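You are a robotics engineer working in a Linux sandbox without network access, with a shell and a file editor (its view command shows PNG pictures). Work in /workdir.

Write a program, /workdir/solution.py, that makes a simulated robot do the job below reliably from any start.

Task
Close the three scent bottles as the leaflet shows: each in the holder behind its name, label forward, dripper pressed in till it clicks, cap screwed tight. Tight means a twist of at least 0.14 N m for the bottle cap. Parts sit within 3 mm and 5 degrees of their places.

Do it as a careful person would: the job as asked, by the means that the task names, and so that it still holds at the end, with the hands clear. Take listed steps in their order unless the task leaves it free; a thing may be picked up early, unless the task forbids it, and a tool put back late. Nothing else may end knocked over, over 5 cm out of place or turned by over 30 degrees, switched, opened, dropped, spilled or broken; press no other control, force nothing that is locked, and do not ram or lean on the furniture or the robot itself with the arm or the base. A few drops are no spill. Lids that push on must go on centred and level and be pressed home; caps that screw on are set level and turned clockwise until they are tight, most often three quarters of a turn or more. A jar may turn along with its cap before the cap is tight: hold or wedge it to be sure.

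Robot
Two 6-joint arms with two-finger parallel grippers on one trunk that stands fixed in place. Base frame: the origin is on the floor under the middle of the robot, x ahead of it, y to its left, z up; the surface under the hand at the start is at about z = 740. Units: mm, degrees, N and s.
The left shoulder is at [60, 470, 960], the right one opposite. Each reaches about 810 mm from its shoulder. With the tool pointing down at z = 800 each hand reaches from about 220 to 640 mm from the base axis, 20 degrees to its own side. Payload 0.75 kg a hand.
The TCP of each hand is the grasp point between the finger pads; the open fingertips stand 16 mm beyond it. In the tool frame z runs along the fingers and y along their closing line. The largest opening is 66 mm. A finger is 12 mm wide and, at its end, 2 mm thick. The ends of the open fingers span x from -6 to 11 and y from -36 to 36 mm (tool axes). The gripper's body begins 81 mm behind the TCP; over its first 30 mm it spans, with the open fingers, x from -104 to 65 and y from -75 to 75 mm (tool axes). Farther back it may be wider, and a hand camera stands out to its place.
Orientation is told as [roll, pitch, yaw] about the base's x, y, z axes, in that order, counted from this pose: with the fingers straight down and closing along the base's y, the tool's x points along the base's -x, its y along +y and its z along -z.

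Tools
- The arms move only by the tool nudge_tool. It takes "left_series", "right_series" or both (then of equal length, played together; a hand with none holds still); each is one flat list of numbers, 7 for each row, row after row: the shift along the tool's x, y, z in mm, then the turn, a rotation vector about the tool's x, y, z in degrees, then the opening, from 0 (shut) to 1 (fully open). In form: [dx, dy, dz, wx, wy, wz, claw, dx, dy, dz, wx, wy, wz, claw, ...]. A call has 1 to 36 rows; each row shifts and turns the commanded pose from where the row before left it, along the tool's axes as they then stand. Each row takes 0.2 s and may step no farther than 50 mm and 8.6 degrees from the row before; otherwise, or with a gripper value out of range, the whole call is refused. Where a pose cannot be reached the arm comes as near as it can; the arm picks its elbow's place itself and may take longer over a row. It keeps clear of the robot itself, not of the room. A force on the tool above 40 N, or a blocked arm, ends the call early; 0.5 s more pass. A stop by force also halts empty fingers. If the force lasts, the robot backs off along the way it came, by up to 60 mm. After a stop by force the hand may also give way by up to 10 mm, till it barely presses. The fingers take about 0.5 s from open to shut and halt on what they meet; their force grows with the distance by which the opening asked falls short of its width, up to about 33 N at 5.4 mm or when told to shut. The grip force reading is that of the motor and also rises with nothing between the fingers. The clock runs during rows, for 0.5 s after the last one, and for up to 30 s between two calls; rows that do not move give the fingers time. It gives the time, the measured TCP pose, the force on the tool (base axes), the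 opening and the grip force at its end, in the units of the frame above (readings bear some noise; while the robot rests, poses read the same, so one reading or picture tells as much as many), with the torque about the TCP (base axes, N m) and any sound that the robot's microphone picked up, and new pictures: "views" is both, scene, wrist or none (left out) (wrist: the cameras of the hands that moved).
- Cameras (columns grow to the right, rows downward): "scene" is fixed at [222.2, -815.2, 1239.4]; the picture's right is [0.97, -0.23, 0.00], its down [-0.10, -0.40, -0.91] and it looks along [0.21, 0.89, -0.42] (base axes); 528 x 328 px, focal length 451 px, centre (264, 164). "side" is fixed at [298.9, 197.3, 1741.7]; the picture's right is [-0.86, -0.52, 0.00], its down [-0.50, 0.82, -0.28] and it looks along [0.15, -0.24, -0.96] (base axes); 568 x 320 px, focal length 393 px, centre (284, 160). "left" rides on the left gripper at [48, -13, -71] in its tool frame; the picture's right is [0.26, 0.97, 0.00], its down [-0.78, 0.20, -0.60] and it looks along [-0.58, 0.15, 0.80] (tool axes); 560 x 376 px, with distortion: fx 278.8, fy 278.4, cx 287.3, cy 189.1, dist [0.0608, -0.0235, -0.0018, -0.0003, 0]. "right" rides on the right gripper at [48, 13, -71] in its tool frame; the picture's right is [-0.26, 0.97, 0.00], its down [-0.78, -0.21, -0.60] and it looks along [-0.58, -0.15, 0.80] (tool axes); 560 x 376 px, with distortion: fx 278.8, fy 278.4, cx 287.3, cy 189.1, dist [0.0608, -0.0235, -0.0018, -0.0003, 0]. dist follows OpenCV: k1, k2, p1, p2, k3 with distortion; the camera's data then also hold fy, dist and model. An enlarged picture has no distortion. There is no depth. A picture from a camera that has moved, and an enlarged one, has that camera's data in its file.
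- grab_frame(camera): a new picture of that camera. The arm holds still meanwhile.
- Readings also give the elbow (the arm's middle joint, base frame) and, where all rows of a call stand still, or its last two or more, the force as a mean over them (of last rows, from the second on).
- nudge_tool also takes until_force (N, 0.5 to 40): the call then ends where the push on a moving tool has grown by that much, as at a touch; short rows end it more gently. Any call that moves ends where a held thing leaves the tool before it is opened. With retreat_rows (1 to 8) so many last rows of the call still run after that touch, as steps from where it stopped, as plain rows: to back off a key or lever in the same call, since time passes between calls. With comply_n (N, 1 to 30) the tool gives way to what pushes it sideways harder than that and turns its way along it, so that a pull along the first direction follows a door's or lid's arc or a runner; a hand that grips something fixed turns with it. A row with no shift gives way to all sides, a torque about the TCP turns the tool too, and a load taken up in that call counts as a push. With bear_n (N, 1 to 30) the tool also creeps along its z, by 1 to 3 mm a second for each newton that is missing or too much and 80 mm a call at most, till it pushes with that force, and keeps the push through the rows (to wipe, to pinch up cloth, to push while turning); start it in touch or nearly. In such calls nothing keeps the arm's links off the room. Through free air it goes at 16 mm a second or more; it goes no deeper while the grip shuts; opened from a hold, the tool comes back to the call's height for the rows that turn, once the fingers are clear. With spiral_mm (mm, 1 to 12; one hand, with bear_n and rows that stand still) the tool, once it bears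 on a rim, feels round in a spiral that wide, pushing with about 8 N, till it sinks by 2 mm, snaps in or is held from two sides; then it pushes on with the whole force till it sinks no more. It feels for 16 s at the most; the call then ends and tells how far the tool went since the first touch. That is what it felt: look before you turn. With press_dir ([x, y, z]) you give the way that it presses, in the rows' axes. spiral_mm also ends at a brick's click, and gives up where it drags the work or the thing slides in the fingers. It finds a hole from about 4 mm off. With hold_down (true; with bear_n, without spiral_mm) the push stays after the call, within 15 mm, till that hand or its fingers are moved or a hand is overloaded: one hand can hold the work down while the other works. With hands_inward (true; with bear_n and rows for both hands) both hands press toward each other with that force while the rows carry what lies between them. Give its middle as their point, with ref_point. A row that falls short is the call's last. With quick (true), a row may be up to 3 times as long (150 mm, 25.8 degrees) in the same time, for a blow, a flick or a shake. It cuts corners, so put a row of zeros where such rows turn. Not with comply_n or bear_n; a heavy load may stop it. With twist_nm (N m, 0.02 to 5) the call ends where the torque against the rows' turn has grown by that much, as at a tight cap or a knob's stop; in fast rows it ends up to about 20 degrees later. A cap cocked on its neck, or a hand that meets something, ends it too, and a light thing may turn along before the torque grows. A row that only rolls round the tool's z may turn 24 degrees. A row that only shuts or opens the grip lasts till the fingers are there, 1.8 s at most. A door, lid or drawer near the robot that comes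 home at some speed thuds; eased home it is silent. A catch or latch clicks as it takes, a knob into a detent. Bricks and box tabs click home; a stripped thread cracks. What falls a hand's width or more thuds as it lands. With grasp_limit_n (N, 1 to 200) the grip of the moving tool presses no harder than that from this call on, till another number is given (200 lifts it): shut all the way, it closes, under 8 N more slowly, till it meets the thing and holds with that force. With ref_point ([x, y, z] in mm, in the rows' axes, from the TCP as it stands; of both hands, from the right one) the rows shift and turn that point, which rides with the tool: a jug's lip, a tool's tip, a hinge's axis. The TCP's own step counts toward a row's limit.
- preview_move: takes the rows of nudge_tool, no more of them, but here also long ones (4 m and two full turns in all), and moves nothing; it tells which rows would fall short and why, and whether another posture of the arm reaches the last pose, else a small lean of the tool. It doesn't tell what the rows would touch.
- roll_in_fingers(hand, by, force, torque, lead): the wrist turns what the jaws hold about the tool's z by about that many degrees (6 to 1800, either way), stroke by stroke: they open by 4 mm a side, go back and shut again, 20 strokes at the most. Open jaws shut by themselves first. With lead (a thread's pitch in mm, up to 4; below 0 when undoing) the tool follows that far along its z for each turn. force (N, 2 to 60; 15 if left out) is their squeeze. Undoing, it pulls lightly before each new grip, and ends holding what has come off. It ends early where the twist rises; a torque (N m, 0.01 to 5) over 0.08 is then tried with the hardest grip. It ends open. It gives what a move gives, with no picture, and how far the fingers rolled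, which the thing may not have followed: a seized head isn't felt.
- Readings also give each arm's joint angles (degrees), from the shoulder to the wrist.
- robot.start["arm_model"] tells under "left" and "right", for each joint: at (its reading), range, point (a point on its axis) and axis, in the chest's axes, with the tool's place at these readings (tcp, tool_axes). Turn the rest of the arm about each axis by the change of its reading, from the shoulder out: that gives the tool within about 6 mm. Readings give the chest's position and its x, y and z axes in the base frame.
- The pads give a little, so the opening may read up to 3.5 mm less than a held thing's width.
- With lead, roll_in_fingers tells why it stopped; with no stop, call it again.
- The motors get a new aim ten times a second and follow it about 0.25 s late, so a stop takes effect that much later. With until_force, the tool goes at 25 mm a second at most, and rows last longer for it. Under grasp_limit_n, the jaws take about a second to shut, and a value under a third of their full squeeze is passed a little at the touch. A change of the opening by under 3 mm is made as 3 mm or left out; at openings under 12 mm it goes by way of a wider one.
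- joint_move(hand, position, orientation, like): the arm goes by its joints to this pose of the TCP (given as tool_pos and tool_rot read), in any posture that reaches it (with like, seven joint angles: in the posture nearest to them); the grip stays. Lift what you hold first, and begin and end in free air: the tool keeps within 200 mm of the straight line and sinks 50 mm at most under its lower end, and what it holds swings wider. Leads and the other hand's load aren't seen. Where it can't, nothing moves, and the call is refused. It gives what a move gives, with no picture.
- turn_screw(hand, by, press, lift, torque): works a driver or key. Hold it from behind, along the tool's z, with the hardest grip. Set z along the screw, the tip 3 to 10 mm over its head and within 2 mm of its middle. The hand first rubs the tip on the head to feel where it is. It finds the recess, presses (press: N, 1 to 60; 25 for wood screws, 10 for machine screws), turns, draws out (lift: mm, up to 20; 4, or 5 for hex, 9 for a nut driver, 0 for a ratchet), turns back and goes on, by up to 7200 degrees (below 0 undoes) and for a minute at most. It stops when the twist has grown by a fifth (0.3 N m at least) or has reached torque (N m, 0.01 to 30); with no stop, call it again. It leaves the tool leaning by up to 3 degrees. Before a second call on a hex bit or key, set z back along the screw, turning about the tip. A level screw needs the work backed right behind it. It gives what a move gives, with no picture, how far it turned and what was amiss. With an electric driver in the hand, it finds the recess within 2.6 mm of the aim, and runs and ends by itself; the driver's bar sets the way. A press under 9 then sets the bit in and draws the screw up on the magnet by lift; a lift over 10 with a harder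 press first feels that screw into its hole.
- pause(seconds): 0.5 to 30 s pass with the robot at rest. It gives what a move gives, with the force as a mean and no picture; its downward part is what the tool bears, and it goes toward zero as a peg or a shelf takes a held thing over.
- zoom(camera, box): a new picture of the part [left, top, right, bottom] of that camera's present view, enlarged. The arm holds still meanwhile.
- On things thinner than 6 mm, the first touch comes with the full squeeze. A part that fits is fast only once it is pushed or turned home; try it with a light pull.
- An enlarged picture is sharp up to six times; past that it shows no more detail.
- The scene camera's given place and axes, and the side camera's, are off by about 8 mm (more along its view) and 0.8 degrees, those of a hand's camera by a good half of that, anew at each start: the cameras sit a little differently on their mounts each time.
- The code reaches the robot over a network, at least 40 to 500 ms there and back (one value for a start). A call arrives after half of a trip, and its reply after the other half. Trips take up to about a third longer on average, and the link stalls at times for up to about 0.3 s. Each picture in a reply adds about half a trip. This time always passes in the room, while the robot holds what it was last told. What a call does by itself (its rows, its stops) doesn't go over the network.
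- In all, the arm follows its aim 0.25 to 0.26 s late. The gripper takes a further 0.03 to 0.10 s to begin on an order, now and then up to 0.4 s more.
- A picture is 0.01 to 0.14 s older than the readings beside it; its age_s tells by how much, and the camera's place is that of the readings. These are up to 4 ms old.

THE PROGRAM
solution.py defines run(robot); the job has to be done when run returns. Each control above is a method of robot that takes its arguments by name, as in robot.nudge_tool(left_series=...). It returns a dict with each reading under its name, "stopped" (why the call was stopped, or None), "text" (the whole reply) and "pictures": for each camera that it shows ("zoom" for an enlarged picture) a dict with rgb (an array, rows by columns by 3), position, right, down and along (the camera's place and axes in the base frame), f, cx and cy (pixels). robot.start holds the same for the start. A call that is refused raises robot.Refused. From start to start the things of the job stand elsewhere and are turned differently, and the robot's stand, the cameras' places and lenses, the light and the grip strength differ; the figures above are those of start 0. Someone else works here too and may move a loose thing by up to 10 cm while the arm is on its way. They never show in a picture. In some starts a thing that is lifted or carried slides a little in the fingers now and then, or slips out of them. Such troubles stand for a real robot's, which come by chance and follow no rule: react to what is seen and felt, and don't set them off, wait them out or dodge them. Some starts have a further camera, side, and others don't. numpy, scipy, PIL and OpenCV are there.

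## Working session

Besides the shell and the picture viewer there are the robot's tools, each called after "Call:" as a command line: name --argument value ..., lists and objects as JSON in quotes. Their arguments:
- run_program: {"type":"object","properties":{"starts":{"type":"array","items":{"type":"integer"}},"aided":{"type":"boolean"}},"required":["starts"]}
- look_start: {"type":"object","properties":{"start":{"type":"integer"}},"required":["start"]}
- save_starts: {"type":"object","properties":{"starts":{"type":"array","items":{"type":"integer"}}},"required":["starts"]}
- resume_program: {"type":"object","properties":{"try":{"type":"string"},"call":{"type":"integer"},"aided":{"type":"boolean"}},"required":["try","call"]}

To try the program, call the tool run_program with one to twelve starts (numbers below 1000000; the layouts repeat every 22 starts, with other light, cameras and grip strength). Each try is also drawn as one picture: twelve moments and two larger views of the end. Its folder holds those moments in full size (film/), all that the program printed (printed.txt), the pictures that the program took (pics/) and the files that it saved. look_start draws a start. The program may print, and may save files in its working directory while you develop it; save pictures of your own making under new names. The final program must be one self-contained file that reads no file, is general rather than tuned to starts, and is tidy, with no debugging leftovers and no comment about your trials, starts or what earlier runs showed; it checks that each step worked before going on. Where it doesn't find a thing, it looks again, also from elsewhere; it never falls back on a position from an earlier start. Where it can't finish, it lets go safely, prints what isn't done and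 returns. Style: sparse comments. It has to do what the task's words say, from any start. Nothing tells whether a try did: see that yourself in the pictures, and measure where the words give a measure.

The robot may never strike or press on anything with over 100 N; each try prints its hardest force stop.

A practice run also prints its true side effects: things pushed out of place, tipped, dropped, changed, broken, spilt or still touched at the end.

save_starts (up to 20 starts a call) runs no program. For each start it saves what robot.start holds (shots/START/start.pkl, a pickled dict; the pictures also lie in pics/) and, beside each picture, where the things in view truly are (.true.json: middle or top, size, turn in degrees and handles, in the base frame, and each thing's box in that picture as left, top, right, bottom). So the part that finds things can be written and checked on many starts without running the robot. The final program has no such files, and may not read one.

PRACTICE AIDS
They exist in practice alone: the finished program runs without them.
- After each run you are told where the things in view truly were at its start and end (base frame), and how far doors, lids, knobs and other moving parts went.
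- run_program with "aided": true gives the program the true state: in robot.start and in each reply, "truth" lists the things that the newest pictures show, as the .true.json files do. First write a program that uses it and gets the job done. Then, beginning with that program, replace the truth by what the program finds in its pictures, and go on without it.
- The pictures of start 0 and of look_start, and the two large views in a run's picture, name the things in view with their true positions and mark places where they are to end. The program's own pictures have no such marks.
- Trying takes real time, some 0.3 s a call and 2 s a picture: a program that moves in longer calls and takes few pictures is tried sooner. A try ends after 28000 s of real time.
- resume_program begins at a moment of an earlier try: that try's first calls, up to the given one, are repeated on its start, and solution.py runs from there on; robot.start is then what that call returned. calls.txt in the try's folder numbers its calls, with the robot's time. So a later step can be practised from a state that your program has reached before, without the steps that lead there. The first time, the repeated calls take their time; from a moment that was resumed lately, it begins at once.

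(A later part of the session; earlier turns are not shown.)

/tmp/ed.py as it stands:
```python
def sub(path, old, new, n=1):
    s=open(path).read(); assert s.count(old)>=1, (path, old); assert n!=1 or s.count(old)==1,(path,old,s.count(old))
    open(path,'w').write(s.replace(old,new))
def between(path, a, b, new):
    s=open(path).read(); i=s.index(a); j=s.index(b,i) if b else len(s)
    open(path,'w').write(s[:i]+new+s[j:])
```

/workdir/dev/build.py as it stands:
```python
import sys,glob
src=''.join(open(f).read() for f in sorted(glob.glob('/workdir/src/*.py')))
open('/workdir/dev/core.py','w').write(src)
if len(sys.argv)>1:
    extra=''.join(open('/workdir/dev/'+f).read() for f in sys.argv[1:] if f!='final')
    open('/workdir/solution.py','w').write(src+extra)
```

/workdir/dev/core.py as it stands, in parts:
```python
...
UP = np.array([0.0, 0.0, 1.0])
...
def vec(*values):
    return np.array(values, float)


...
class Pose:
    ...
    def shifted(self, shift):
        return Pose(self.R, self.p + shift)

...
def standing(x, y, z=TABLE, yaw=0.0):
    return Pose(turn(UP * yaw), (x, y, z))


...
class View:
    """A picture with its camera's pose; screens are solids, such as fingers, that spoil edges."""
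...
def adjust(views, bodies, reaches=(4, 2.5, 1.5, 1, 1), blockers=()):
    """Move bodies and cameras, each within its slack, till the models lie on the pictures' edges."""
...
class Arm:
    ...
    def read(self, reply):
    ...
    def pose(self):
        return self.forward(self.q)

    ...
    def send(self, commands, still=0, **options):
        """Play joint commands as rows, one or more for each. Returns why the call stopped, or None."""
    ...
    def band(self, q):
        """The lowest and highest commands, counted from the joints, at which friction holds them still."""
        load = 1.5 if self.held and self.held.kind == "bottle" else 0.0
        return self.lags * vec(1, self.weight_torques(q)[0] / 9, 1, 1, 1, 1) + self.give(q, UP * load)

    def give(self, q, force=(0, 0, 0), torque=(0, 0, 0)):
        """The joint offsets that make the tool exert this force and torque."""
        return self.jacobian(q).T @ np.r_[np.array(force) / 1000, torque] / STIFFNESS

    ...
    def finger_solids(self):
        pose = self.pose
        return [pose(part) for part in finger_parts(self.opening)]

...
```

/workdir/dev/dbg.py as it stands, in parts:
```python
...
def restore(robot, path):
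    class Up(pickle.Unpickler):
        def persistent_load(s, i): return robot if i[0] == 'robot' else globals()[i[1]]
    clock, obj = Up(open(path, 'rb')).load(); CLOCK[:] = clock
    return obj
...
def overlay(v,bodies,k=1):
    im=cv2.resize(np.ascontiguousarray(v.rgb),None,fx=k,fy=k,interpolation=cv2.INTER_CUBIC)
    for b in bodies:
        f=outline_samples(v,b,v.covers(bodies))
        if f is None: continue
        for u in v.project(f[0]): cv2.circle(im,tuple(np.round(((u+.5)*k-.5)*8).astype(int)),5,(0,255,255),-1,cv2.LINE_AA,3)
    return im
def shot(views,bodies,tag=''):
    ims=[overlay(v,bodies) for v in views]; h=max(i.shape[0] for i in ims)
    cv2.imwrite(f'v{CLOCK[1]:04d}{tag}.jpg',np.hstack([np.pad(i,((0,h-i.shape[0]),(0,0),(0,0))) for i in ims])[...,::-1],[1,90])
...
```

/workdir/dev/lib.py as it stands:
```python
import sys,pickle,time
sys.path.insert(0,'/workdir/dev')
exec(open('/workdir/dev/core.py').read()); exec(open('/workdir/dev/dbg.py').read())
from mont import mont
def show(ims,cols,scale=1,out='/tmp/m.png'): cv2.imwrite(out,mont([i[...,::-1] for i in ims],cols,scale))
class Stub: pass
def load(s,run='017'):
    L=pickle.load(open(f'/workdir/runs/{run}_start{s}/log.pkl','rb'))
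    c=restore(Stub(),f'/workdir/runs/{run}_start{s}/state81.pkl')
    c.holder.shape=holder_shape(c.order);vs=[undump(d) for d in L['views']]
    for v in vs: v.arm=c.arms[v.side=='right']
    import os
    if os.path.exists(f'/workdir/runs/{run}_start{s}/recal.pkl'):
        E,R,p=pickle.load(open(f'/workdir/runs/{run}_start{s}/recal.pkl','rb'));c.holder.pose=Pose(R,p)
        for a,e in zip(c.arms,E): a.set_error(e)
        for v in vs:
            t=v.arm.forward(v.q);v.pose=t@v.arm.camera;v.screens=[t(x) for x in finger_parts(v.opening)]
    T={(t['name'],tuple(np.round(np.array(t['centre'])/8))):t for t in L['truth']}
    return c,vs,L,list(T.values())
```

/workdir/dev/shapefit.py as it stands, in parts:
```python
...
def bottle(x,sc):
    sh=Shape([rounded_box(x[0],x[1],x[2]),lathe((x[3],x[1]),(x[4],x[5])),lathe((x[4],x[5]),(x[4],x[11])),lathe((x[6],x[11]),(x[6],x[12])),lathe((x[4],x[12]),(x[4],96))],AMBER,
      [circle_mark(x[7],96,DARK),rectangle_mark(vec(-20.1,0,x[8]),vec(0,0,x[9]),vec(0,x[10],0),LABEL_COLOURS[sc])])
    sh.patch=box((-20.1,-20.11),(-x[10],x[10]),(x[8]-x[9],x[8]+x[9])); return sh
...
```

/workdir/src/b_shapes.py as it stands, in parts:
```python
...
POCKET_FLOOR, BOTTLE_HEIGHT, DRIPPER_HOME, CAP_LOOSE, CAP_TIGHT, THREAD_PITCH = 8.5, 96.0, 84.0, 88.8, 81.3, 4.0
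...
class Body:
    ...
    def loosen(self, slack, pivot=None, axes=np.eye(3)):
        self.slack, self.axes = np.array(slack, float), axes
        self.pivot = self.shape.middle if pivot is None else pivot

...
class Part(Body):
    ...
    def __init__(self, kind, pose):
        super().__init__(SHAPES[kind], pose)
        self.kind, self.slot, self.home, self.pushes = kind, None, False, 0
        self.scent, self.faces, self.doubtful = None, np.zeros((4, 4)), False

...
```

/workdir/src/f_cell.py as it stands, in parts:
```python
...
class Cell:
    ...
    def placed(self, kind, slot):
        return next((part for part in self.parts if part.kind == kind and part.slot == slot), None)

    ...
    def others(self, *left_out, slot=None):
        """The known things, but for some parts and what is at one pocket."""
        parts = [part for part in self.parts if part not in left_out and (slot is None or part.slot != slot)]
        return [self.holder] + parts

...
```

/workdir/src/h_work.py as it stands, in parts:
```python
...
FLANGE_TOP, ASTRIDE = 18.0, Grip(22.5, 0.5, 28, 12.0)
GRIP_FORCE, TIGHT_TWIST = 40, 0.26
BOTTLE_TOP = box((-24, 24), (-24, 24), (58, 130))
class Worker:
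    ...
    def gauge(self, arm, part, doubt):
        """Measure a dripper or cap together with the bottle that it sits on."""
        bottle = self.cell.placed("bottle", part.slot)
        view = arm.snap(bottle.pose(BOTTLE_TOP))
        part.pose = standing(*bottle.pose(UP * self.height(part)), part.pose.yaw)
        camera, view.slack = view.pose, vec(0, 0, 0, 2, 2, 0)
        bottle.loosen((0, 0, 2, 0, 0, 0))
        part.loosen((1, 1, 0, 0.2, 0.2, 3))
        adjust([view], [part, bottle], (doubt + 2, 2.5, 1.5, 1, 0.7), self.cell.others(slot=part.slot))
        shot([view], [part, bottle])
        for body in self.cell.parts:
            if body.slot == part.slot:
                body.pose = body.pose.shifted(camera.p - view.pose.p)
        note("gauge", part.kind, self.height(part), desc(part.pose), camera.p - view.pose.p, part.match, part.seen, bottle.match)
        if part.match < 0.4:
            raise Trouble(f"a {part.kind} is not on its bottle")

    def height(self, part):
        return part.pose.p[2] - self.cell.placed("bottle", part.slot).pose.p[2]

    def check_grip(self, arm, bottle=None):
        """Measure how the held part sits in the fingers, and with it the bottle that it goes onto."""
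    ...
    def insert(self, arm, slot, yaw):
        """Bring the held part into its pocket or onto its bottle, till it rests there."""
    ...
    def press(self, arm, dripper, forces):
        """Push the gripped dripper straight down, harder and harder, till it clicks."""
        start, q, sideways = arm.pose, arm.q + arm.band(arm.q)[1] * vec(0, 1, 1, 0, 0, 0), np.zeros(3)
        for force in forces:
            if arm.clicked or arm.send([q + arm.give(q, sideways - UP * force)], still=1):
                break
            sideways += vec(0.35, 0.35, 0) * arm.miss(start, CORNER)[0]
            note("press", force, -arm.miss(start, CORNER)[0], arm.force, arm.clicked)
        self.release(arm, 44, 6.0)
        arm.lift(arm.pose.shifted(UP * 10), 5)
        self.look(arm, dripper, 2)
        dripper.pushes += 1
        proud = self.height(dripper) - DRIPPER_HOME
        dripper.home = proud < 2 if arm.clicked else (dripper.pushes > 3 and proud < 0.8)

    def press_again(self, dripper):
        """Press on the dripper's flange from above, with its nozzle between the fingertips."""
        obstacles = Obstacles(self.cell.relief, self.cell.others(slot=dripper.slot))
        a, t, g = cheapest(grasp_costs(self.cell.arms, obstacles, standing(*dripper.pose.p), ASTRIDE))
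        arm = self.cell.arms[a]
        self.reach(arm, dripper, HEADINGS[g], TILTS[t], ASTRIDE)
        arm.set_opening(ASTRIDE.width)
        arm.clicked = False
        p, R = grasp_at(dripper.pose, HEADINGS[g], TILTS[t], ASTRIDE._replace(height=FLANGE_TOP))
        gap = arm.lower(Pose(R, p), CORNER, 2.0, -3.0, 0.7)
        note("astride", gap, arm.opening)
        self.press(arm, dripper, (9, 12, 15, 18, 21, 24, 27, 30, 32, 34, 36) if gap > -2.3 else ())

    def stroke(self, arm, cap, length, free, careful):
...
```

```bash
cd /workdir && ls runs/029_start12 | grep -v '^v' | head -40; ls runs/029_start12/pics | head; grep -n -E "MOVE|TROUBLE|gauge|press|astride" runs/029_start12/notes.txt | cut -c1-200 | head -120
```

```text
calls.txt
film
film.png
log.pkl
notes.txt
pics
printed.txt
solution.py
state1070.pkl
state1107.pkl
state1303.pkl
state1305.pkl
state1354.pkl
state1399.pkl
state1444.pkl
state1489.pkl
state1534.pkl
state1579.pkl
state163.pkl
state199.pkl
state256.pkl
state294.pkl
state352.pkl
state360.pkl
state468.pkl
state558.pkl
state609.pkl
state647.pkl
state681.pkl
state758.pkl
state802.pkl
state84.pkl
state891.pkl
state929.pkl
000_left.json
000_left.png
000_right.json
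000_right.png
000_scene.json
000_scene.png
000_side.json
000_side.png
007_left.json
007_left.png
12:[156s #109] MOVE bottle [423.04  59.75 739.23] yaw -83.87 lean [0. 0.] 0.28 left -118.87 30.0 [540.76  37.2  748.5 ] yaw -0.49 lean [0. 0.] 0
27:[232s #163] MOVE bottle [409.03 177.95 738.78] yaw 167.93 lean [0. 0.] 3.67 left 17.93 25.0 [415.   35.2 740. ] yaw 40.00 lean [0. 0.] None
36:[283s #199] MOVE bottle [415.3   34.45 738.96] yaw 44.11 lean [0. 0.] 0.0 right 54.11 25.0 [ 539.53 -106.8   748.5 ] yaw -0.49 lean [0. 0.] 2
51:[361s #256] MOVE bottle [601.18 201.89 741.28] yaw -116.53 lean [0. 0.] 4.31 left -56.53 25.0 [415.   35.2 740. ] yaw -45.00 lean [0. 0.] None
60:[423s #294] MOVE bottle [414.37  34.1  738.18] yaw -43.11 lean [0. 0.] 0.48 right 21.89 30.0 [540.14 -34.8  748.5 ] yaw -0.49 lean [0. 0.] 1
76:[497s #352] MOVE dripper [ 423.9  -226.22  739.99] yaw 0.00 lean [0. 0.] 0.05 right 95.0 25.0 [ 539.94 -107.41  832.5 ] yaw -80.00 lean [0. 0.] 2
78:[508s #358] TROUBLE Trouble('a dripper is not where it was')
86:[613s #417] MOVE dripper [ 442.56 -307.7   740.39] yaw 0.00 lean [0. 0.] 0.14 right -40.0 25.0 [ 539.94 -107.41  832.5 ] yaw 55.00 lean [0. 0.] 2
101:[680s #461] press 6 [-3.74 -0.62 -1.99] [-7.8 -6.7  8.6] True
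102:[685s #466] gauge dripper 86.75 [ 538.31 -106.77  835.25] yaw 55.00 lean [-0.04 -0.05] [-1.06  0.55  0.  ] 0.39 40 0.72
103:[685s #466] TROUBLE Trouble('a dripper is not on its bottle')
110:[785s #519] gauge dripper 84.27 [ 538.13 -106.46  832.77] yaw -0.00 lean [-0.32  0.  ] [-0.17  0.36  0.  ] 0.98 53 0.71
111:[789s #522] gauge dripper 84.09 [ 538.3  -106.47  832.59] yaw -0.00 lean [-0.28  0.07] [ 0.18 -0.07  0.  ] 0.96 40 0.65
114:[812s #544] astride 0.52 12.1
115:[813s #545] press 9 [-1.13 -1.17 -0.12] [ 5.2  3.5 15.2] False
116:[814s #546] press 12 [-1.82 -1.09 -0.31] [ 3.1  0.9 15.5] False
117:[816s #547] press 15 [-2.32 -1.11 -0.33] [ 2.9  2.2 18.6] False
118:[817s #548] press 18 [-2.3  -1.22 -0.42] [12.3  9.8 23.7] False
119:[818s #549] press 21 [-1.94 -1.6  -0.32] [ 8.   6.2 23.8] False
120:[819s #550] press 24 [-1.63 -1.55 -0.55] [ 8.5  3.5 27.2] False
121:[820s #551] press 27 [-1.81 -1.9  -0.45] [13.4 10.2 31.3] False
123:[828s #558] gauge dripper 84.33 [ 539.38 -106.72  832.83] yaw -0.00 lean [-0.27  0.05] [ 1.08 -0.32  0.  ] 0.89 38 0.82
125:[836s #564] gauge dripper 84.39 [ 539.05 -106.45  832.89] yaw -0.00 lean [-0.37  0.01] [-0.33  0.34  0.  ] 0.98 54 0.58
126:[840s #567] gauge dripper 84.28 [ 538.99 -106.83  832.78] yaw -0.00 lean [-0.28  0.17] [-0.08 -0.43  0.  ] 0.97 41 0.63
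129:[867s #594] astride 0.19 11.7
130:[869s #595] press 9 [-1.26 -0.92  0.3 ] [ 2.5  0.5 14. ] False
131:[870s #596] press 12 [-1.97 -0.62  0.39] [ 7.   4.8 16.4] False
132:[871s #597] press 15 [-1.96 -1.04  0.31] [ 5.1  5.3 18.1] False
133:[872s #598] press 18 [-1.92 -1.27 -0.17] [13.5 11.7 23.6] False
134:[873s #599] press 21 [-1.67 -2.46  0.13] [ 3.7  4.7 24.8] False
135:[874s #600] press 24 [-2.05 -2.32  0.1 ] [13.6  9.9 28.5] False
136:[876s #601] press 27 [-2.61 -1.75 -0.22] [12.5  8.6 29.8] False
137:[877s #602] press 30 [-2.68 -1.77 -0.22] [15.  10.6 33.4] False
139:[884s #609] gauge dripper 84.23 [ 538.47 -106.71  832.73] yaw -0.00 lean [-0.32  0.12] [-0.48  0.01  0.  ] 0.96 37 0.78
141:[892s #615] gauge dripper 84.25 [ 538.32 -106.68  832.75] yaw -0.00 lean [-0.29 -0.01] [-0.19  0.25  0.  ] 0.98 51 0.66
142:[896s #618] gauge dripper 84.08 [ 538.5  -106.49  832.58] yaw -0.00 lean [-0.26  0.09] [0.2  0.14 0.  ] 0.92 40 0.64
145:[911s #632] astride 0.6 11.7
146:[912s #633] press 9 [-2.02 -0.18 -0.5 ] [-0.8 -1.4 13.3] False
147:[913s #634] press 12 [-1.98 -0.6  -0.49] [ 6.7  5.6 17.6] False
148:[914s #635] press 15 [-1.75 -1.01 -0.6 ] [ 9.6  8.9 21.9] False
149:[916s #636] press 18 [-2.11 -2.79 -0.28] [ 1.1  1.8 21.7] False
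150:[917s #637] press 21 [-2.55 -2.61 -0.29] [ 5.4  5.1 23.9] False
151:[918s #638] press 24 [-2.33 -2.12 -0.33] [13.3  9.5 27. ] False
152:[919s #639] press 27 [-2.22 -1.69 -0.45] [ 9.2  6.1 28.4] False
153:[920s #640] press 30 [-2.5  -1.54 -0.46] [ 8.4  4.8 31.2] False
155:[928s #647] gauge dripper 84.23 [ 538.91 -106.97  832.73] yaw -0.00 lean [-0.24 -0.02] [ 0.41 -0.51  0.  ] 0.88 38 0.71
157:[936s #653] gauge dripper 84.42 [ 538.62 -106.52  832.92] yaw -0.00 lean [-0.35  0.05] [-0.3   0.47  0.  ] 0.98 54 0.61
158:[940s #656] gauge dripper 84.23 [ 538.37 -106.53  832.73] yaw -0.00 lean [-0.3  0.1] [-0.25 -0.08  0.  ] 0.95 42 0.64
161:[950s #666] astride 0.75 11.7
162:[952s #667] press 9 [-1.51 -1.44 -0.68] [ 3.4  2.5 14.3] False
163:[953s #668] press 12 [-1.69 -1.37 -0.61] [ 8.9  6.5 16.3] False
164:[954s #669] press 15 [-2.54 -1.32 -0.68] [13.3  9.3 20. ] False
165:[955s #670] press 18 [-2.62 -1.53 -0.77] [ 5.9  3.4 20. ] False
166:[956s #671] press 21 [-2.87 -1.57 -0.89] [12.7 10.5 26. ] False
167:[958s #672] press 24 [-2.04 -2.6  -1.09] [11.8  9.3 27.4] False
168:[959s #673] press 27 [-2.23 -2.45 -1.09] [12.   9.  30.2] False
169:[960s #674] press 30 [-2.32 -2.35 -1.1 ] [18.8 12.2 33.2] False
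171:[968s #681] gauge dripper 84.17 [ 538.69 -107.08  832.67] yaw -0.00 lean [-0.25  0.13] [ 0.33 -0.54  0.  ] 0.92 40 0.64
173:[968s #681] MOVE dripper [ 342.31 -100.57  738.3 ] yaw 0.00 lean [0. 0.] 0.32 left -85.0 30.0 [539.91  37.01 832.5 ] yaw 45.00 lean [0. 0.] 0
189:[1055s #749] press 6 [-0.2   1.07 -0.42] [ 4.1 -3.7 13.1] False
190:[1056s #750] press 9 [-0.72  1.44 -0.44] [-2.9  3.2 13.5] False
191:[1057s #751] press 12 [-0.99  1.33 -0.33] [ 6.  -3.  16.5] False
192:[1058s #752] press 15 [-1.24  1.42 -0.4 ] [ 7.7 -5.4 20.4] False
193:[1060s #753] press 18 [-1.4   1.48 -0.45] [11.9 -8.7 23.2] False
194:[1065s #758] gauge dripper 85.47 [539.75  37.5  833.97] yaw 45.00 lean [-0.37  0.09] [-0.29  0.81  0.  ] 0.96 44 0.92
196:[1073s #764] gauge dripper 85.58 [540.03  37.12 834.08] yaw 45.00 lean [-0.45  0.15] [ 0.27 -0.38  0.  ] 1.0 56 1.0
197:[1077s #767] gauge dripper 85.67 [540.05  37.51 834.17] yaw 45.00 lean [-0.37  0.14] [0.02 0.37 0.  ] 0.93 49 1.0
200:[1103s #793] astride 0.16 12.5
201:[1105s #794] press 9 [-0.85  1.24 -0.16] [ 11.  -10.3  14.2] False
202:[1106s #795] press 12 [-1.48  1.57 -0.19] [ 8.7 -7.1 15.3] False
203:[1107s #796] press 15 [-1.73  1.77 -0.21] [10.1 -8.7 17.8] False
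205:[1108s #797] press 18 [-2.6   2.57 -0.64] [ 4.3 -4.1 21. ] True
206:[1114s #802] gauge dripper 83.93 [540.09  37.61 832.43] yaw 45.00 lean [-0.22 -0.02] [0.06 0.13 0.  ] 0.93 34 0.92
208:[1114s #802] MOVE dripper [456.54 -79.82 739.78] yaw 0.00 lean [0. 0.] 0.74 right -5.0 30.0 [539.81 -34.67 832.5 ] yaw 65.00 lean [0. 0.] 1
222:[1212s #883] press 6 [-1.05 -0.27 -0.19] [-4.1 -1.1 11.1] False
223:[1213s #884] press 9 [-0.87 -0.6  -0.33] [ 6.7  7.9 16.2] False
224:[1214s #885] press 12 [-1.01 -1.67 -0.3 ] [ 1.7  4.8 17.4] False
226:[1215s #886] press 15 [-0.87 -2.87 -1.26] [13.6 13.4 21.8] True
227:[1221s #891] gauge dripper 84.19 [539.08 -34.81 832.69] yaw 65.00 lean [-0.23 -0.12] [-0.63 -0.43  0.  ] 0.93 40 0.83
229:[1221s #891] MOVE cap [ 535.35 -202.13  741.09] yaw 0.00 lean [0. 0.] 0.0 right 75.0 25.0 [ 538.7  -107.15  837.3 ] yaw -55.00 lean [0. 0.] 2
244:[1283s #934] gauge cap 87.81 [ 538.76 -104.91  836.31] yaw -55.00 lean [0.07 0.21] [-0.39  1.86  0.  ] 0.71 137 0.84
245:[1288s #937] gauge cap 89.13 [ 538.39 -106.97  837.63] yaw -54.99 lean [-0.13  0.39] [-0.17 -2.07  0.  ] 0.88 111 0.86
248:[1314s #954] gauge cap 88.02 [ 538.4  -107.32  836.52] yaw -54.99 lean [-0.9   0.13] [-0.35 -0.46  0.  ] 0.93 107 0.87
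250:[1335s #966] gauge cap 87.12 [ 537.99 -107.12  835.62] yaw -54.98 lean [-0.57 -0.05] [-0.15  0.16  0.  ] 0.79 107 0.88
252:[1356s #978] gauge cap 86.37 [ 537.89 -107.75  834.87] yaw -54.97 lean [-0.18  0.41] [-0.03 -0.47  0.  ] 0.87 107 0.89
254:[1378s #990] gauge cap 85.53 [ 537.82 -107.98  834.03] yaw -54.97 lean [-0.21  0.14] [-0.09 -0.3   0.  ] 0.77 105 0.85
256:[1399s #1002] gauge cap 84.31 [ 538.37 -106.98  832.81] yaw -54.96 lean [-0.69 -0.09] [0.5  0.99 0.  ] 0.82 103 0.82
258:[1430s #1019] gauge cap 83.32 [ 538.47 -106.55  831.82] yaw -54.96 lean [-0.43 -0.27] [0.17 0.35 0.  ] 0.84 103 0.77
260:[1460s #1036] gauge cap 82.62 [ 538.48 -107.17  831.12] yaw -54.96 lean [-0.57  0.02] [-0.13 -0.65  0.  ] 0.83 102 0.96
262:[1479s #1048] gauge cap 81.96 [ 538.54 -106.68  830.46] yaw -54.95 lean [-0.68  0.03] [0.14 0.66 0.  ] 0.81 100 0.8
264:[1500s #1061] gauge cap 81.87 [ 539.19 -106.    830.37] yaw -54.95 lean [-0.69 -0.01] [0.5  0.64 0.  ] 0.83 100 0.74
266:[1512s #1070] gauge cap 81.61 [ 538.88 -106.51  830.11] yaw -54.95 lean [-0.34 -0.04] [-0.28 -0.52  0.  ] 0.76 100 0.84
268:[1512s #1070] MOVE cap [ 645.28 -216.25  742.59] yaw 0.00 lean [0. 0.] 1.97 right 0.0 30.0 [539.17 -34.89 837.3 ] yaw 55.00 lean [0. 0.] 1
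282:[1574s #1112] gauge cap 88.82 [539.96 -34.86 837.32] yaw 55.00 lean [-0.61 -0.21] [ 0.43 -0.29  0.  ] 0.93 132 1.0
283:[1579s #1115] gauge cap 88.82 [539.87 -35.02 837.32] yaw 55.00 lean [-0.4   0.28] [ 0.05 -0.05  0.  ] 0.89 114 0.77
285:[1583s #1120] gauge cap 88.46 [539.83 -35.38 836.96] yaw 55.01 lean [-0.34  0.26] [ 0.01 -0.39  0.  ] 0.86 110 0.72
287:[1602s #1131] gauge cap 88.04 [538.98 -34.99 836.54] yaw 55.01 lean [-0.2   0.48] [-0.8   0.47  0.  ] 0.87 112 0.84
290:[1628s #1149] gauge cap 86.94 [539.46 -34.28 835.44] yaw 55.01 lean [-0.57  0.08] [0.31 0.57 0.  ] 0.87 111 0.82
293:[1649s #1162] gauge cap 86.35 [539.01 -35.06 834.85] yaw 55.02 lean [-0.56  0.22] [-0.42 -0.71  0.  ] 0.86 112 0.86
295:[1660s #1173] gauge cap 86.53 [539.17 -34.68 835.03] yaw 55.02 lean [-0.71  0.02] [0.15 0.33 0.  ] 0.83 108 0.83
297:[1678s #1184] gauge cap 85.68 [538.8  -34.48 834.18] yaw 55.02 lean [-0.61 -0.26] [-0.31  0.11  0.  ] 0.91 110 0.87
300:[1699s #1197] gauge cap 85.03 [539.08 -34.84 833.53] yaw 55.04 lean [-0.6  -0.18] [ 0.21 -0.28  0.  ] 0.73 109 0.85
303:[1729s #1215] gauge cap 84.11 [539.   -35.03 832.61] yaw 55.05 lean [-0.65  0.19] [-0.09 -0.13  0.  ] 0.88 107 0.85
306:[1760s #1234] gauge cap 83.37 [538.93 -34.48 831.87] yaw 55.05 lean [-0.47  0.01] [0.01 0.49 0.  ] 0.75 106 0.85
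309:[1798s #1260] gauge cap 82.57 [538.92 -34.12 831.07] yaw 55.06 lean [-0.48  0.15] [-0.02  0.4   0.  ] 0.81 106 0.83
312:[1819s #1274] gauge cap 82.03 [538.94 -34.48 830.53] yaw 55.05 lean [-0.63 -0.2 ] [-0.02 -0.47  0.  ] 0.94 105 0.84
314:[1838s #1286] gauge cap 81.65 [539.86 -34.54 830.15] yaw 55.06 lean [-0.8   0.19] [0.82 0.07 0.  ] 0.82 103 0.8
316:[1853s #1296] gauge cap 81.43 [539.66 -34.45 829.93] yaw 55.06 lean [-0.64  0.01] [-0.12  0.01  0.  ] 0.88 104 0.79
318:[1862s #1303] gauge cap 81.6 [539.65 -34.36 830.1 ] yaw 55.06 lean [-0.54  0.02] [0.03 0.1  0.  ] 0.81 103 0.86
320:[1862s #1303] TROUBLE Trouble('no cap was found within reach')
324:[1947s #1352] TROUBLE Trouble('no cap was found within reach')
328:[2030s #1397] TROUBLE Trouble('no cap was found within reach')
332:[2113s #1442] TROUBLE Trouble('no cap was found within reach')
336:[2196s #1487] TROUBLE Trouble('no cap was found within reach')
340:[2279s #1532] TROUBLE Trouble('no cap was found within reach')
344:[2362s #1577] TROUBLE Trouble('no cap was found within reach')
348:[2445s #1622] TROUBLE Trouble('no cap was found within reach')
```

View /workdir/runs/029_start12/film.png

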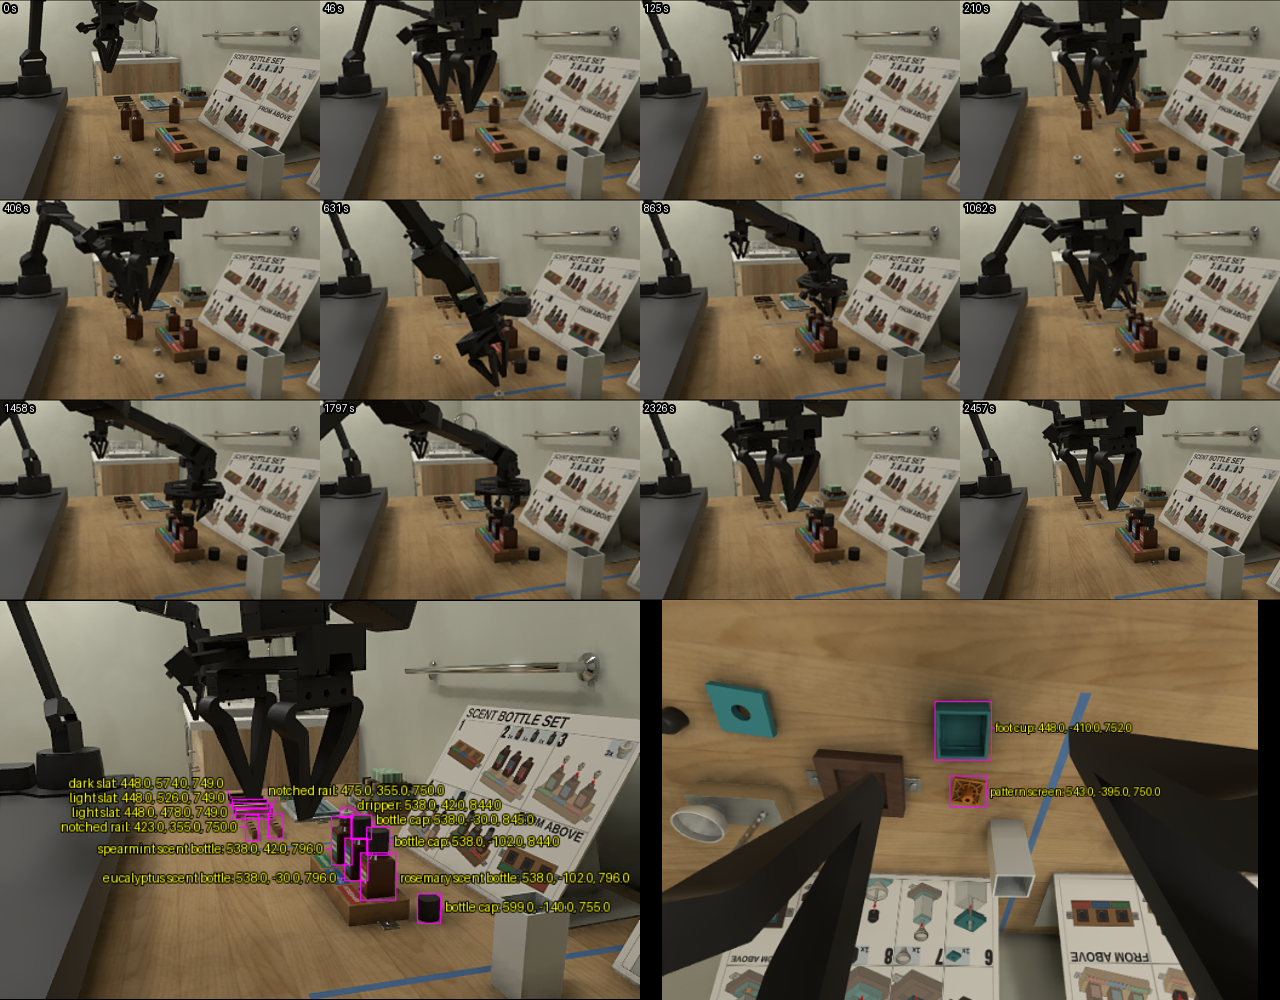

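```bash
cd /workdir && for r in runs/02[3-9]_start*; do if [ -f $r/notes.txt ]; then grep -n -B1 -A14 -E "left the tool|slipp" $r/notes.txt | grep -v practice | grep -E "left the tool|slipp|inspect|MOVE|grip bottle" | cut -c1-170 | sed "s|^|$(basename $r) |"; fi; done | head -70; for r in runs/028_start*; do echo $r; cut -c1-150 $r/printed.txt | sort | uniq -c; done
```

```text
023_start99 18-[164s #128] grip bottle [388.6   65.43 765.3 ] yaw -27.13 lean [-0.33 -0.73] slid [-0.51 -0.17 -0.03] 0.9 106 20.4 32.6
023_start99 19:[170s #130] TEXT nudge_tool ['stopped in row 15 (right hand): the held thing left the tool; the commanded pose is now the measured one']
023_start99 20:[170s #130] TROUBLE the right arm was stopped: stopped in row 15 (right hand): the held thing left the tool; the commanded pose is now the measured one
025_start110 26-[306s #189] inspect bottle [ 701.51 -132.4   760.93] 90.0 87.33 0.86 245
025_start110 32-[306s #189] MOVE bottle [351.04 121.16 737.45] yaw 26.05 lean [0. 0.] 0.69 right 66.05 30.0 [ 538.74 -105.69  748.5 ] yaw -0.02 lean [0. 0.] 2
025_start110 168-[1509s #830] inspect bottle [ 701.66 -132.37  760.9 ] 90.0 87.33 0.86 246
025_start110 171-[1533s #839] inspect dripper [337.24 -58.59 748.36] 73.0 132.29 0.94 174
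025_start110 271-[2408s #1314] inspect bottle [ 701.59 -132.42  760.89] 90.0 87.31 0.86 245
025_start110 276-[2437s #1324] inspect cap [704.08 136.94 755.98] 90.0 177.55 0.85 153
025_start110 278-[2437s #1324] MOVE cap [ 554.56 -216.19  740.83] yaw 0.00 lean [0. 0.] 1.45 right 0.0 30.0 [538.28 -33.99 837.3 ] yaw 55.00 lean [0. 0.] 1
025_start111 97-[735s #455] inspect dripper [ 518.01 -335.35  752.5 ] 142.0 113.74 0.98 176
025_start112 40-[446s #247] inspect bottle [529.56 147.7  759.34] 90.0 -48.21 0.84 429
025_start112 149-[1322s #691] inspect dripper [637.32 400.23 747.87] 73.0 -7.26 0.24 192
025_start112 150-[1344s #701] inspect dripper [ 538.34 -464.95  750.07] 142.0 -52.29 0.33 152
025_start112 151-[1365s #711] inspect dripper [537.41  92.86 748.96] 142.0 -43.28 0.39 143
025_start112 152-[1387s #721] inspect dripper [ 607.95 -347.85  749.13] 73.0 4.23 0.22 183
025_start112 153-[1408s #731] inspect dripper [685.49 140.82 749.59] 73.0 -83.58 0.27 159
025_start112 156-[1408s #731] MOVE dripper [443.84 -66.93 739.42] yaw 0.00 lean [0. 0.] 0.56 right 0.0 35.0 [539.05 -28.78 832.5 ] yaw 65.00 lean [0. 0.] 1
025_start113 64-[494s #340] inspect bottle [279.54  57.27 754.99] 90.0 136.24 0.81 467
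025_start113 147-[1132s #699] inspect dripper [406.18 -12.85 748.92] 73.0 8.03 0.87 185
025_start113 281-[2050s #1264] inspect cap [ 460.48 -112.82  753.41] 180.0 0.0 0.94 241
025_start114 25-[273s #188] inspect bottle [333.61 -84.88 756.56] 90.0 -105.5 0.83 463
025_start115 60-[352s #281] grip bottle [415.07  41.05 760.47] yaw -30.41 lean [-0.42  0.09] slid [ 0.29 -0.11 -0.03] 0.95 106 20.2 32.6
025_start115 61:[355s #282] TEXT nudge_tool ['stopped in row 5 (right hand): the held thing left the tool; the commanded pose is now the measured one']
025_start115 62:[355s #282] TROUBLE the right arm was stopped: stopped in row 5 (right hand): the held thing left the tool; the commanded pose is now the measured one
025_start115 66-[465s #343] inspect bottle [418.64 126.16 757.  ] 90.0 101.07 0.83 428
025_start115 101-[772s #519] inspect bottle [482.32  98.68 757.8 ] 90.0 26.15 0.77 398
025_start115 111-[890s #574] inspect bottle [482.43  98.76 757.66] 90.0 26.26 0.78 397
025_start115 263-[2007s #1248] inspect bottle [482.2   98.75 757.75] 90.0 26.23 0.75 399
025_start115 268-[2028s #1258] inspect cap [ 449.79 -306.04  753.39] 0.0 0.0 0.97 236
025_start115 270-[2044s #1267] inspect cap [ 493.24 -244.65  754.22] 180.0 0.0 0.97 234
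026_start115 45-[1138s #713] grip bottle [343.27 109.61 736.83] yaw 9.57 lean [-0.17  0.3 ] slid [ 0.5  -0.35 -0.13] 0.96 124 20.2 33.1
026_start115 46:[1140s #714] TEXT nudge_tool ['stopped in row 7 (right hand): the held thing left the tool; the commanded pose is now the measured one']
026_start115 47:[1140s #714] TROUBLE the right arm was stopped: stopped in row 7 (right hand): the held thing left the tool; the commanded pose is now the measured one
026_start115 56-[1218s #765] MOVE bottle [342.26 111.57 738.67] yaw 6.81 lean [0. 0.] 0.81 right 71.81 30.0 [539.26 -30.54 748.5 ] yaw 0.12 lean [0. 0.] 1
026_start115 61-[1258s #781] grip bottle [342.6  111.46 736.91] yaw 6.39 lean [-0.26  0.43] slid [ 0.69 -0.41 -0.16] 0.96 99 20.3 33.2
027_start132 45-[327s #243] grip bottle [631.56  65.89 742.06] yaw 79.25 lean [ 0.08 -0.05] slid [0.18 0.11 0.17] 0.95 96 20.0 31.1
027_start132 46:[330s #244] TEXT nudge_tool ['stopped in row 7 (left hand): the held thing left the tool; the commanded pose is now the measured one']
027_start132 47:[330s #244] TROUBLE Trouble('the left arm was stopped: stopped in row 7 (left hand): the held thing left the tool; the commanded pose is now the measured one')
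027_start132 56-[414s #296] MOVE bottle [631.89  63.86 742.47] yaw 82.59 lean [0. 0.] 6.34 left -42.41 40.0 [380.    35.91 740.  ] yaw 30.00 lean [0. 0.] None
027_start132 59-[442s #307] grip bottle [632.51  63.88 741.75] yaw 83.64 lean [-0.21 -0.17] slid [ 0.79  0.08 -0.17] 0.92 95 19.7 30.8
027_start132 61-[446s #311] grip bottle [632.02  63.58 762.08] yaw 82.72 lean [ 0.01 -0.26] slid [-0.43  0.49  0.15] 0.94 95 19.7 31.0
027_start136 56-[340s #271] grip bottle [628.37  30.18 763.24] yaw 28.59 lean [0.   0.49] slid [-0.59  0.26  0.64] 0.91 107 20.5 25.4
027_start136 57:[349s #273] TEXT nudge_tool ['stopped in row 21 (left hand): the held thing left the tool; the commanded pose is now the measured one']
027_start136 58:[349s #273] TROUBLE Trouble('the left arm was stopped: stopped in row 21 (left hand): the held thing left the tool; the commanded pose is now the measured one')
027_start136 62-[456s #335] inspect bottle [444.94 137.21 757.97] 90.0 -175.68 0.88 449
027_start137 62-[358s #292] grip bottle [416.11  39.52 761.03] yaw -30.99 lean [-0.48  0.  ] slid [-0.09 -0.19 -0.03] 0.95 105 20.2 32.8
027_start137 63:[361s #293] TEXT nudge_tool ['stopped in row 5 (right hand): the held thing left the tool; the commanded pose is now the measured one']
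027_start137 64:[361s #293] TROUBLE Trouble('the right arm was stopped: stopped in row 5 (right hand): the held thing left the tool; the commanded pose is now the measured one')
027_start137 68-[469s #354] inspect bottle [364.3   59.71 757.16] 90.0 160.16 0.72 433
runs/028_start12
      1 Looking again: a cap is not where it was
      7 Looking again: no cap was found within reach
      1 Looking again: the left arm was stopped: stopped in row 7 (left hand): the held thing left the tool; the commanded pose is now the measured one
      1 Not done: spearmint cap, eucalyptus cap
runs/028_start13
      1 All three bottles are in the holder and closed.
runs/028_start14
      1 All three bottles are in the holder and closed.
runs/028_start15
      1 All three bottles are in the holder and closed.
runs/028_start16
      1 All three bottles are in the holder and closed.
runs/028_start17
      1 All three bottles are in the holder and closed.
      1 Looking again: a dripper is not where it was
runs/028_start18
      1 All three bottles are in the holder and closed.
runs/028_start19
      6 Looking again: no bottle was found within reach
      1 Looking again: the left arm was stopped: stopped in row 12 (left hand): the held thing left the tool; the commanded pose is now the measured one
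      1 Looking again: the right arm was stopped: stopped in row 7 (right hand): the held thing left the tool; the commanded pose is now the measured one
      1 Not done: eucalyptus bottle, eucalyptus dripper, eucalyptus cap
runs/028_start20
      1 All three bottles are in the holder and closed.
      1 Looking again: a dripper is not where it was
runs/028_start21
      1 All three bottles are in the holder and closed.
```

```bash
cd /workdir && cat dev/mc1.py; python3 dev/build.py; time python3 dev/mc2.py
```

```text
exec(open('/workdir/dev/lib.py').read())
note=lambda *a:None
rng=np.random.default_rng(0)
G=PINCHES['bottle']
V={'std':G,'54':G._replace(opening=54),'60':G._replace(opening=54,height=60),'16':G._replace(opening=54,height=16),'neck':Grip(90,0,36,20.5,vec(3.5,0,8),ALL_TILTS)}
for st in ('025_start115/state521','025_start110/state82','025_start113/state82','023_start99/state82'):
    import glob
    f=f'/workdir/runs/{st}.pkl'
    fs=sorted(glob.glob(f.rsplit('/',1)[0]+'/state*.pkl'),key=lambda s:int(s.split('state')[-1][:-4]))
    if st.endswith('82'): f=fs[1]
    cell=restore(Stub(),f).cell
    if cell.relief is None:
        L=pickle.load(open(f.rsplit('/',1)[0]+'/log.pkl','rb'));cell.relief=Relief([Sighting(undump(d),cell.holder) for d in L['kept'][0]],cell.others())
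        cell.relief.heights[cell.relief.heights<839]=TABLE
    loose=[p for p in cell.parts if p.kind=='bottle' and not p.home][:1]
    ob=Obstacles(cell.relief,cell.others(*loose));res=[]
    while len(res)<150:
        pl=vec(rng.uniform(340,660),cell.holder.pose.p[1]+rng.uniform(-220,220),0);P=resting('bottle',pl,rng.uniform(0,360),90)
        pts=P(box((-16,0,16),(-16,0,16),(4,20,37,54,70)))
        i,j=np.moveaxis(ob.cells(pts),-1,0)
        if (ob.ceilings[i,j,0]>TABLE+5).any(): continue
        row=[]
        for n,g in V.items():
            c=grasp_costs(cell.arms,ob,P,g)
            a=c[:,:,[0,1,2,3,-1,-2,-3]];b=c[:,:,33:40]
            if n=='neck': a=a[:,g.tilts<=10];b=b[:,g.tilts>=-10]
            row.append(min(a.min(),b.min())<np.inf)
        res.append(row+[pl[0]])
    res=np.array(res);near=res[:,-1]<575;r=res[:,:-1]>0
    print(st,'near',near.sum(),'each',r[near].mean(0),'cum',np.maximum.accumulate(r[near],1).mean(0),'std+neck',(r[near,0]|r[near,4]).mean(),'far cum',np.maximum.accumulate(r[~near],1).mean(0))
bottle 272 inf 0.0 >6 0.0
dripper 288 inf 0.0 >6 0.0
cap 288 inf 0.013888888888888888 >6 0.020833333333333332
real	0m23.228s
user	0m20.499s
sys	0m2.318s
```

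```bash
cd /workdir && cat > /tmp/dr.py <<'E'
import glob,re,numpy as np
res={True:[],False:[]}
for f in sorted(glob.glob('/workdir/runs/02[1-9]_start*/notes.txt')):
    L=open(f).read().split('\n');last=None
    for l in L:
        m=re.search(r'\] press (\d+) .* (True|False)$',l)
        if m: last=(int(m[1]),m[2]=='True')
        elif 'heard' in l and last: last=(last[0],True)
        m=re.search(r'gauge dripper ([\d.]+) .* ([\d.]+) (\d+) ([\d.]+)$',l)
        if m and last: res[last[1]].append((float(m[1]),last[0],float(m[2]),f.split('/')[-2]));last=None
for k in res:
    r=sorted(res[k]);print(k,len(r));print(r[:8]);print(r[-8:]);print(np.percentile([x[0] for x in r],[5,25,50,75,95]))
print(np.unique([x[1] for x in res[True]],return_counts=True))
E
python3 /tmp/dr.py; ls runs/029_start12/pics | grep -E "^46[0-9]"; sed -n 95,104p runs/029_start12/notes.txt | cut -c1-250
```

```text
True 104
[(83.51, 15, 0.84, '025_start113'), (83.56, 6, 0.74, '025_start111'), (83.56, 12, 0.91, '025_start114'), (83.58, 15, 0.95, '025_start114'), (83.61, 15, 0.78, '027_start118'), (83.71, 15, 0.87, '027_start120'), (83.76, 18, 0.9, '027_start135'), (83.76, 18, 0.95, '027_start119')]
[(84.62, 6, 0.98, '021_start69'), (84.64, 6, 0.71, '021_start67'), (84.67, 12, 0.87, '021_start74'), (84.95, 15, 0.82, '021_start66'), (84.98, 9, 0.81, '021_start77'), (85.1, 12, 0.83, '021_start68'), (85.19, 6, 0.52, '021_start70'), (86.75, 6, 0.39, '029_start12')]
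[83.7175 83.96   84.13   84.25   84.6655]
False 15
[(84.17, 30, 0.92, '029_start12'), (84.23, 30, 0.88, '029_start12'), (84.23, 30, 0.96, '029_start12'), (84.33, 27, 0.89, '029_start12'), (84.57, 18, 0.86, '027_start118'), (85.05, 18, 0.82, '027_start133'), (85.12, 18, 0.97, '027_start136'), (85.14, 18, 0.79, '029_start19')]
[(85.14, 18, 0.79, '029_start19'), (85.18, 18, 0.94, '027_start133'), (85.26, 18, 0.77, '021_start73'), (85.37, 18, 0.83, '027_start116'), (85.43, 18, 0.98, '027_start118'), (85.44, 18, 0.88, '027_start137'), (85.47, 18, 0.96, '029_start12'), (85.54, 18, 0.95, '021_start73')]
[84.212 84.45  85.14  85.4   85.491]
(array([ 6,  9, 12, 15, 18]), array([34, 15, 15, 26, 14]))
461_zoom.json
461_zoom.png
464_zoom.json
464_zoom.png
468_zoom.json
468_zoom.png
[663s #444] lower -1.6,-1.1,27.5/2 -1.2,-1.4,26.9/3 0.2,-1.0,21.0/-1 -0.8,0.6,19.4/0 -1.0,0.5,18.6/0 0.1,-0.6,17.6/1
[664s #446] grip dripper [ 539.25 -106.53  849.79] yaw 55.14 lean [0.54 0.01] slid [ 0.42  0.04 -0.29] 0.95 40 18.7 32.7
[664s #446]   under it [ 539.36 -107.32  748.5 ] [ 0.35 -0.15  0.  ] 0.72 109
[679s #460] lower 0.1,-0.8,17.3/1 -1.3,1.3,14.7/2 -0.0,-0.3,14.1/-0 0.0,-0.4,13.7/2 -0.1,-0.5,13.6/3 -0.1,-0.3,13.3/2 -0.6,-0.1,13.0/2 0.4,0.4,11.8/0 1.8,-0.2,7.9/2 1.2,0.9,7.9/-1 0.7,1.0,6.2/1 0.7,1.0,2.5/2 -0.8,0.1,1.4/3 -1.8,-1.4,1.8/5 -3.1,-1.7,2
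[679s #460] inserted dripper 2.0 False
[680s #461] TEXT nudge_tool ['heard: snap']
[680s #461] press 6 [-3.74 -0.62 -1.99] [-7.8 -6.7  8.6] True
[685s #466] gauge dripper 86.75 [ 538.31 -106.77  835.25] yaw 55.00 lean [-0.04 -0.05] [-1.06  0.55  0.  ] 0.39 40 0.72
[685s #466] TROUBLE Trouble('a dripper is not on its bottle')
[688s #468] CHECKPOINT
```

View /workdir/runs/029_start12/v0466.jpg

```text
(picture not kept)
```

```bash
cd /workdir && cat > /tmp/e1.py <<'E'
import sys; sys.path.insert(0,'/workdir/dev')
from ed import *
H='/workdir/src/h_work.py';G='/workdir/src/g_plan.py';F='/workdir/src/f_cell.py';E='/workdir/src/e_find.py';B='/workdir/src/b_shapes.py'
between(H,'        part.pose = standing(*bottle.pose(UP * self.height(part)), part.pose.yaw)\n','        note("gauge"','''        camera, view.slack = view.pose, vec(0, 0, 0, 2, 2, 0)
        bottle.loosen((0, 0, 2, 0, 0, 0))
        part.loosen((1, 1, 0, 0.2, 0.2, 3))
        under, yaw, fits = bottle.pose, part.pose.yaw, []
        for height in self.height(part) + vec(0, -2.5, 2.5):
            view.pose, bottle.pose, part.pose = camera, under, standing(*under(UP * height), yaw)
            adjust([view], [part, bottle], (doubt + 2, 2.5, 1.5, 1, 0.7), self.cell.others(slot=part.slot))
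            fits.append((part.match, part.pose, bottle.pose, view.pose))
            if part.match > 0.7:
                break
        part.match, part.pose, bottle.pose, view.pose = max(fits, key=lambda fit: fit[0])
        shot([view], [part, bottle])
        for body in self.cell.parts:
            if body.slot == part.slot:
                body.pose = body.pose.shifted(camera.p - view.pose.p)
''')
sub(H,'''        start, q, sideways = arm.pose, arm.q + arm.band(arm.q)[1] * vec(0, 1, 1, 0, 0, 0), np.zeros(3)
        for force in forces:
            if arm.clicked or arm.send([q + arm.give(q, sideways - UP * force)], still=1):
                break
''','''        start, q, sideways = arm.pose, arm.q + arm.band(arm.q)[1] * vec(0, 1, 1, 0, 0, 0), np.zeros(3)
        force = 0
        for force in forces:
            if arm.clicked or arm.send([q + arm.give(q, sideways - UP * force)], still=1):
                break
''')
sub(H,'''        dripper.pushes += 1
        proud = self.height(dripper) - DRIPPER_HOME
        dripper.home = proud < 2 if arm.clicked else (dripper.pushes > 3 and proud < 0.8)
''','''        proud = self.height(dripper) - DRIPPER_HOME
        dripper.home = proud < 2 if arm.clicked else (force >= FIRM_PUSH and proud < 0.8)
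''')
sub(H,'''        self.press(arm, dripper, (9, 12, 15, 18, 21, 24, 27, 30, 32, 34, 36) if gap > -2.3 else ())
''','''        hardest = FIRM_PUSH if self.height(dripper) < DRIPPER_HOME + 0.8 else FIRM_PUSH + 9
        self.press(arm, dripper, range(9, hardest + 1, 3) if gap > -2.3 else ())
''')
sub(H,'GRIP_FORCE, TIGHT_TWIST = 40, 0.26','GRIP_FORCE, FIRM_PUSH, TIGHT_TWIST = 40, 27, 0.26')
sub(B,'self.kind, self.slot, self.home, self.pushes = kind, None, False, 0','self.kind, self.slot, self.home = kind, None, False')
E
python3 /tmp/e1.py && python3 dev/build.py && cat > dev/ga1.py <<'E'
exec(open('/workdir/dev/lib.py').read())
import json
note=print;shot=lambda v,b:show([overlay(v[0],b)],1)
w=restore(Stub(),'/workdir/runs/029_start12/state468.pkl');c=w.cell
L=pickle.load(open('/workdir/runs/029_start12/log.pkl','rb'))['rec']
name,kw,r,pics=L[465];print(name)
arm=c.arms[1];arm.read(L[464][2])
pic=dict(pics['zoom']);pic['rgb']=cv2.imread('/workdir/runs/029_start12/pics/468_zoom.png')[...,::-1]
print(pic['f'],json.load(open('/workdir/runs/029_start12/pics/468_zoom.json')))
d=c.placed('dripper',2);d.pose=standing(*c.placed('bottle',2).pose(UP*86),55)
arm.snap=lambda region:View(pic,arm.pose@arm.camera,screens=arm.finger_solids())
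w.gauge(arm,d,2)
E
python3 dev/ga1.py
```

```text
zoom
459.9 {'position': [393.6, -241.0, 845.2], 'right': [0.8241, 0.549, 0.1395], 'down': [0.1915, -0.5019, 0.8435], 'along': [0.5331, -0.6684, -0.5187], 'f': 579.6, 'cx': 294.8, 'cy': 383.7, 'age_s': 0.05}
gauge dripper 86.67434832313859 [ 534.69 -106.39  835.17] yaw 55.00 lean [-0.22 -0.08] [-3.63  0.31  0.  ] 0.47619047619047616 41 0.03400097767732063
```

```bash
cd /workdir && grep -l '"f": 459.9' runs/029_start12/pics/4*.json; sed -i 's/468_zoom/464_zoom/g' dev/ga1.py; python3 dev/ga1.py
```

```text
zoom
459.9 {'position': [373.6, -416.6, 964.6], 'right': [-0.8203, 0.5674, 0.0728], 'down': [0.4106, 0.4954, 0.7655], 'along': [0.3983, 0.6579, -0.6392], 'f': 895.0, 'cx': 315.9, 'cy': 449.2, 'age_s': 0.048}
gauge dripper 87.34481906592623 [ 536.13 -104.2   835.84] yaw 55.00 lean [-0.18 -0.01] [-2.19  2.53  0.  ] 0.4634146341463415 41 0.014294065630883594
```

```bash
cd /workdir && grep -l '459.9' runs/029_start12/pics/*.json; ls runs/029_start12/pics | wc -l; ls runs/029_start12/pics | sed -n '150,200p' | grep json | tr '\n' ' '
```

```text
runs/029_start12/pics/1452_right.json
runs/029_start12/pics/515_zoom.json
584
136_zoom.json 1371_zoom.json 1379_right.json 1382_right.json 1385_right.json 1388_right.json 138_left.json 1392_right.json 1395_right.json 1398_right.json 1403_left.json 1406_left.json 1409_left.json 1412_left.json 1415_left.json 1418_left.json 1421_left.json 1426_left.json 1429_left.json 1432_left.json 1435_left.json 1438_left.json 143_zoom.json 1441_left.json 1444_left.json 
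```

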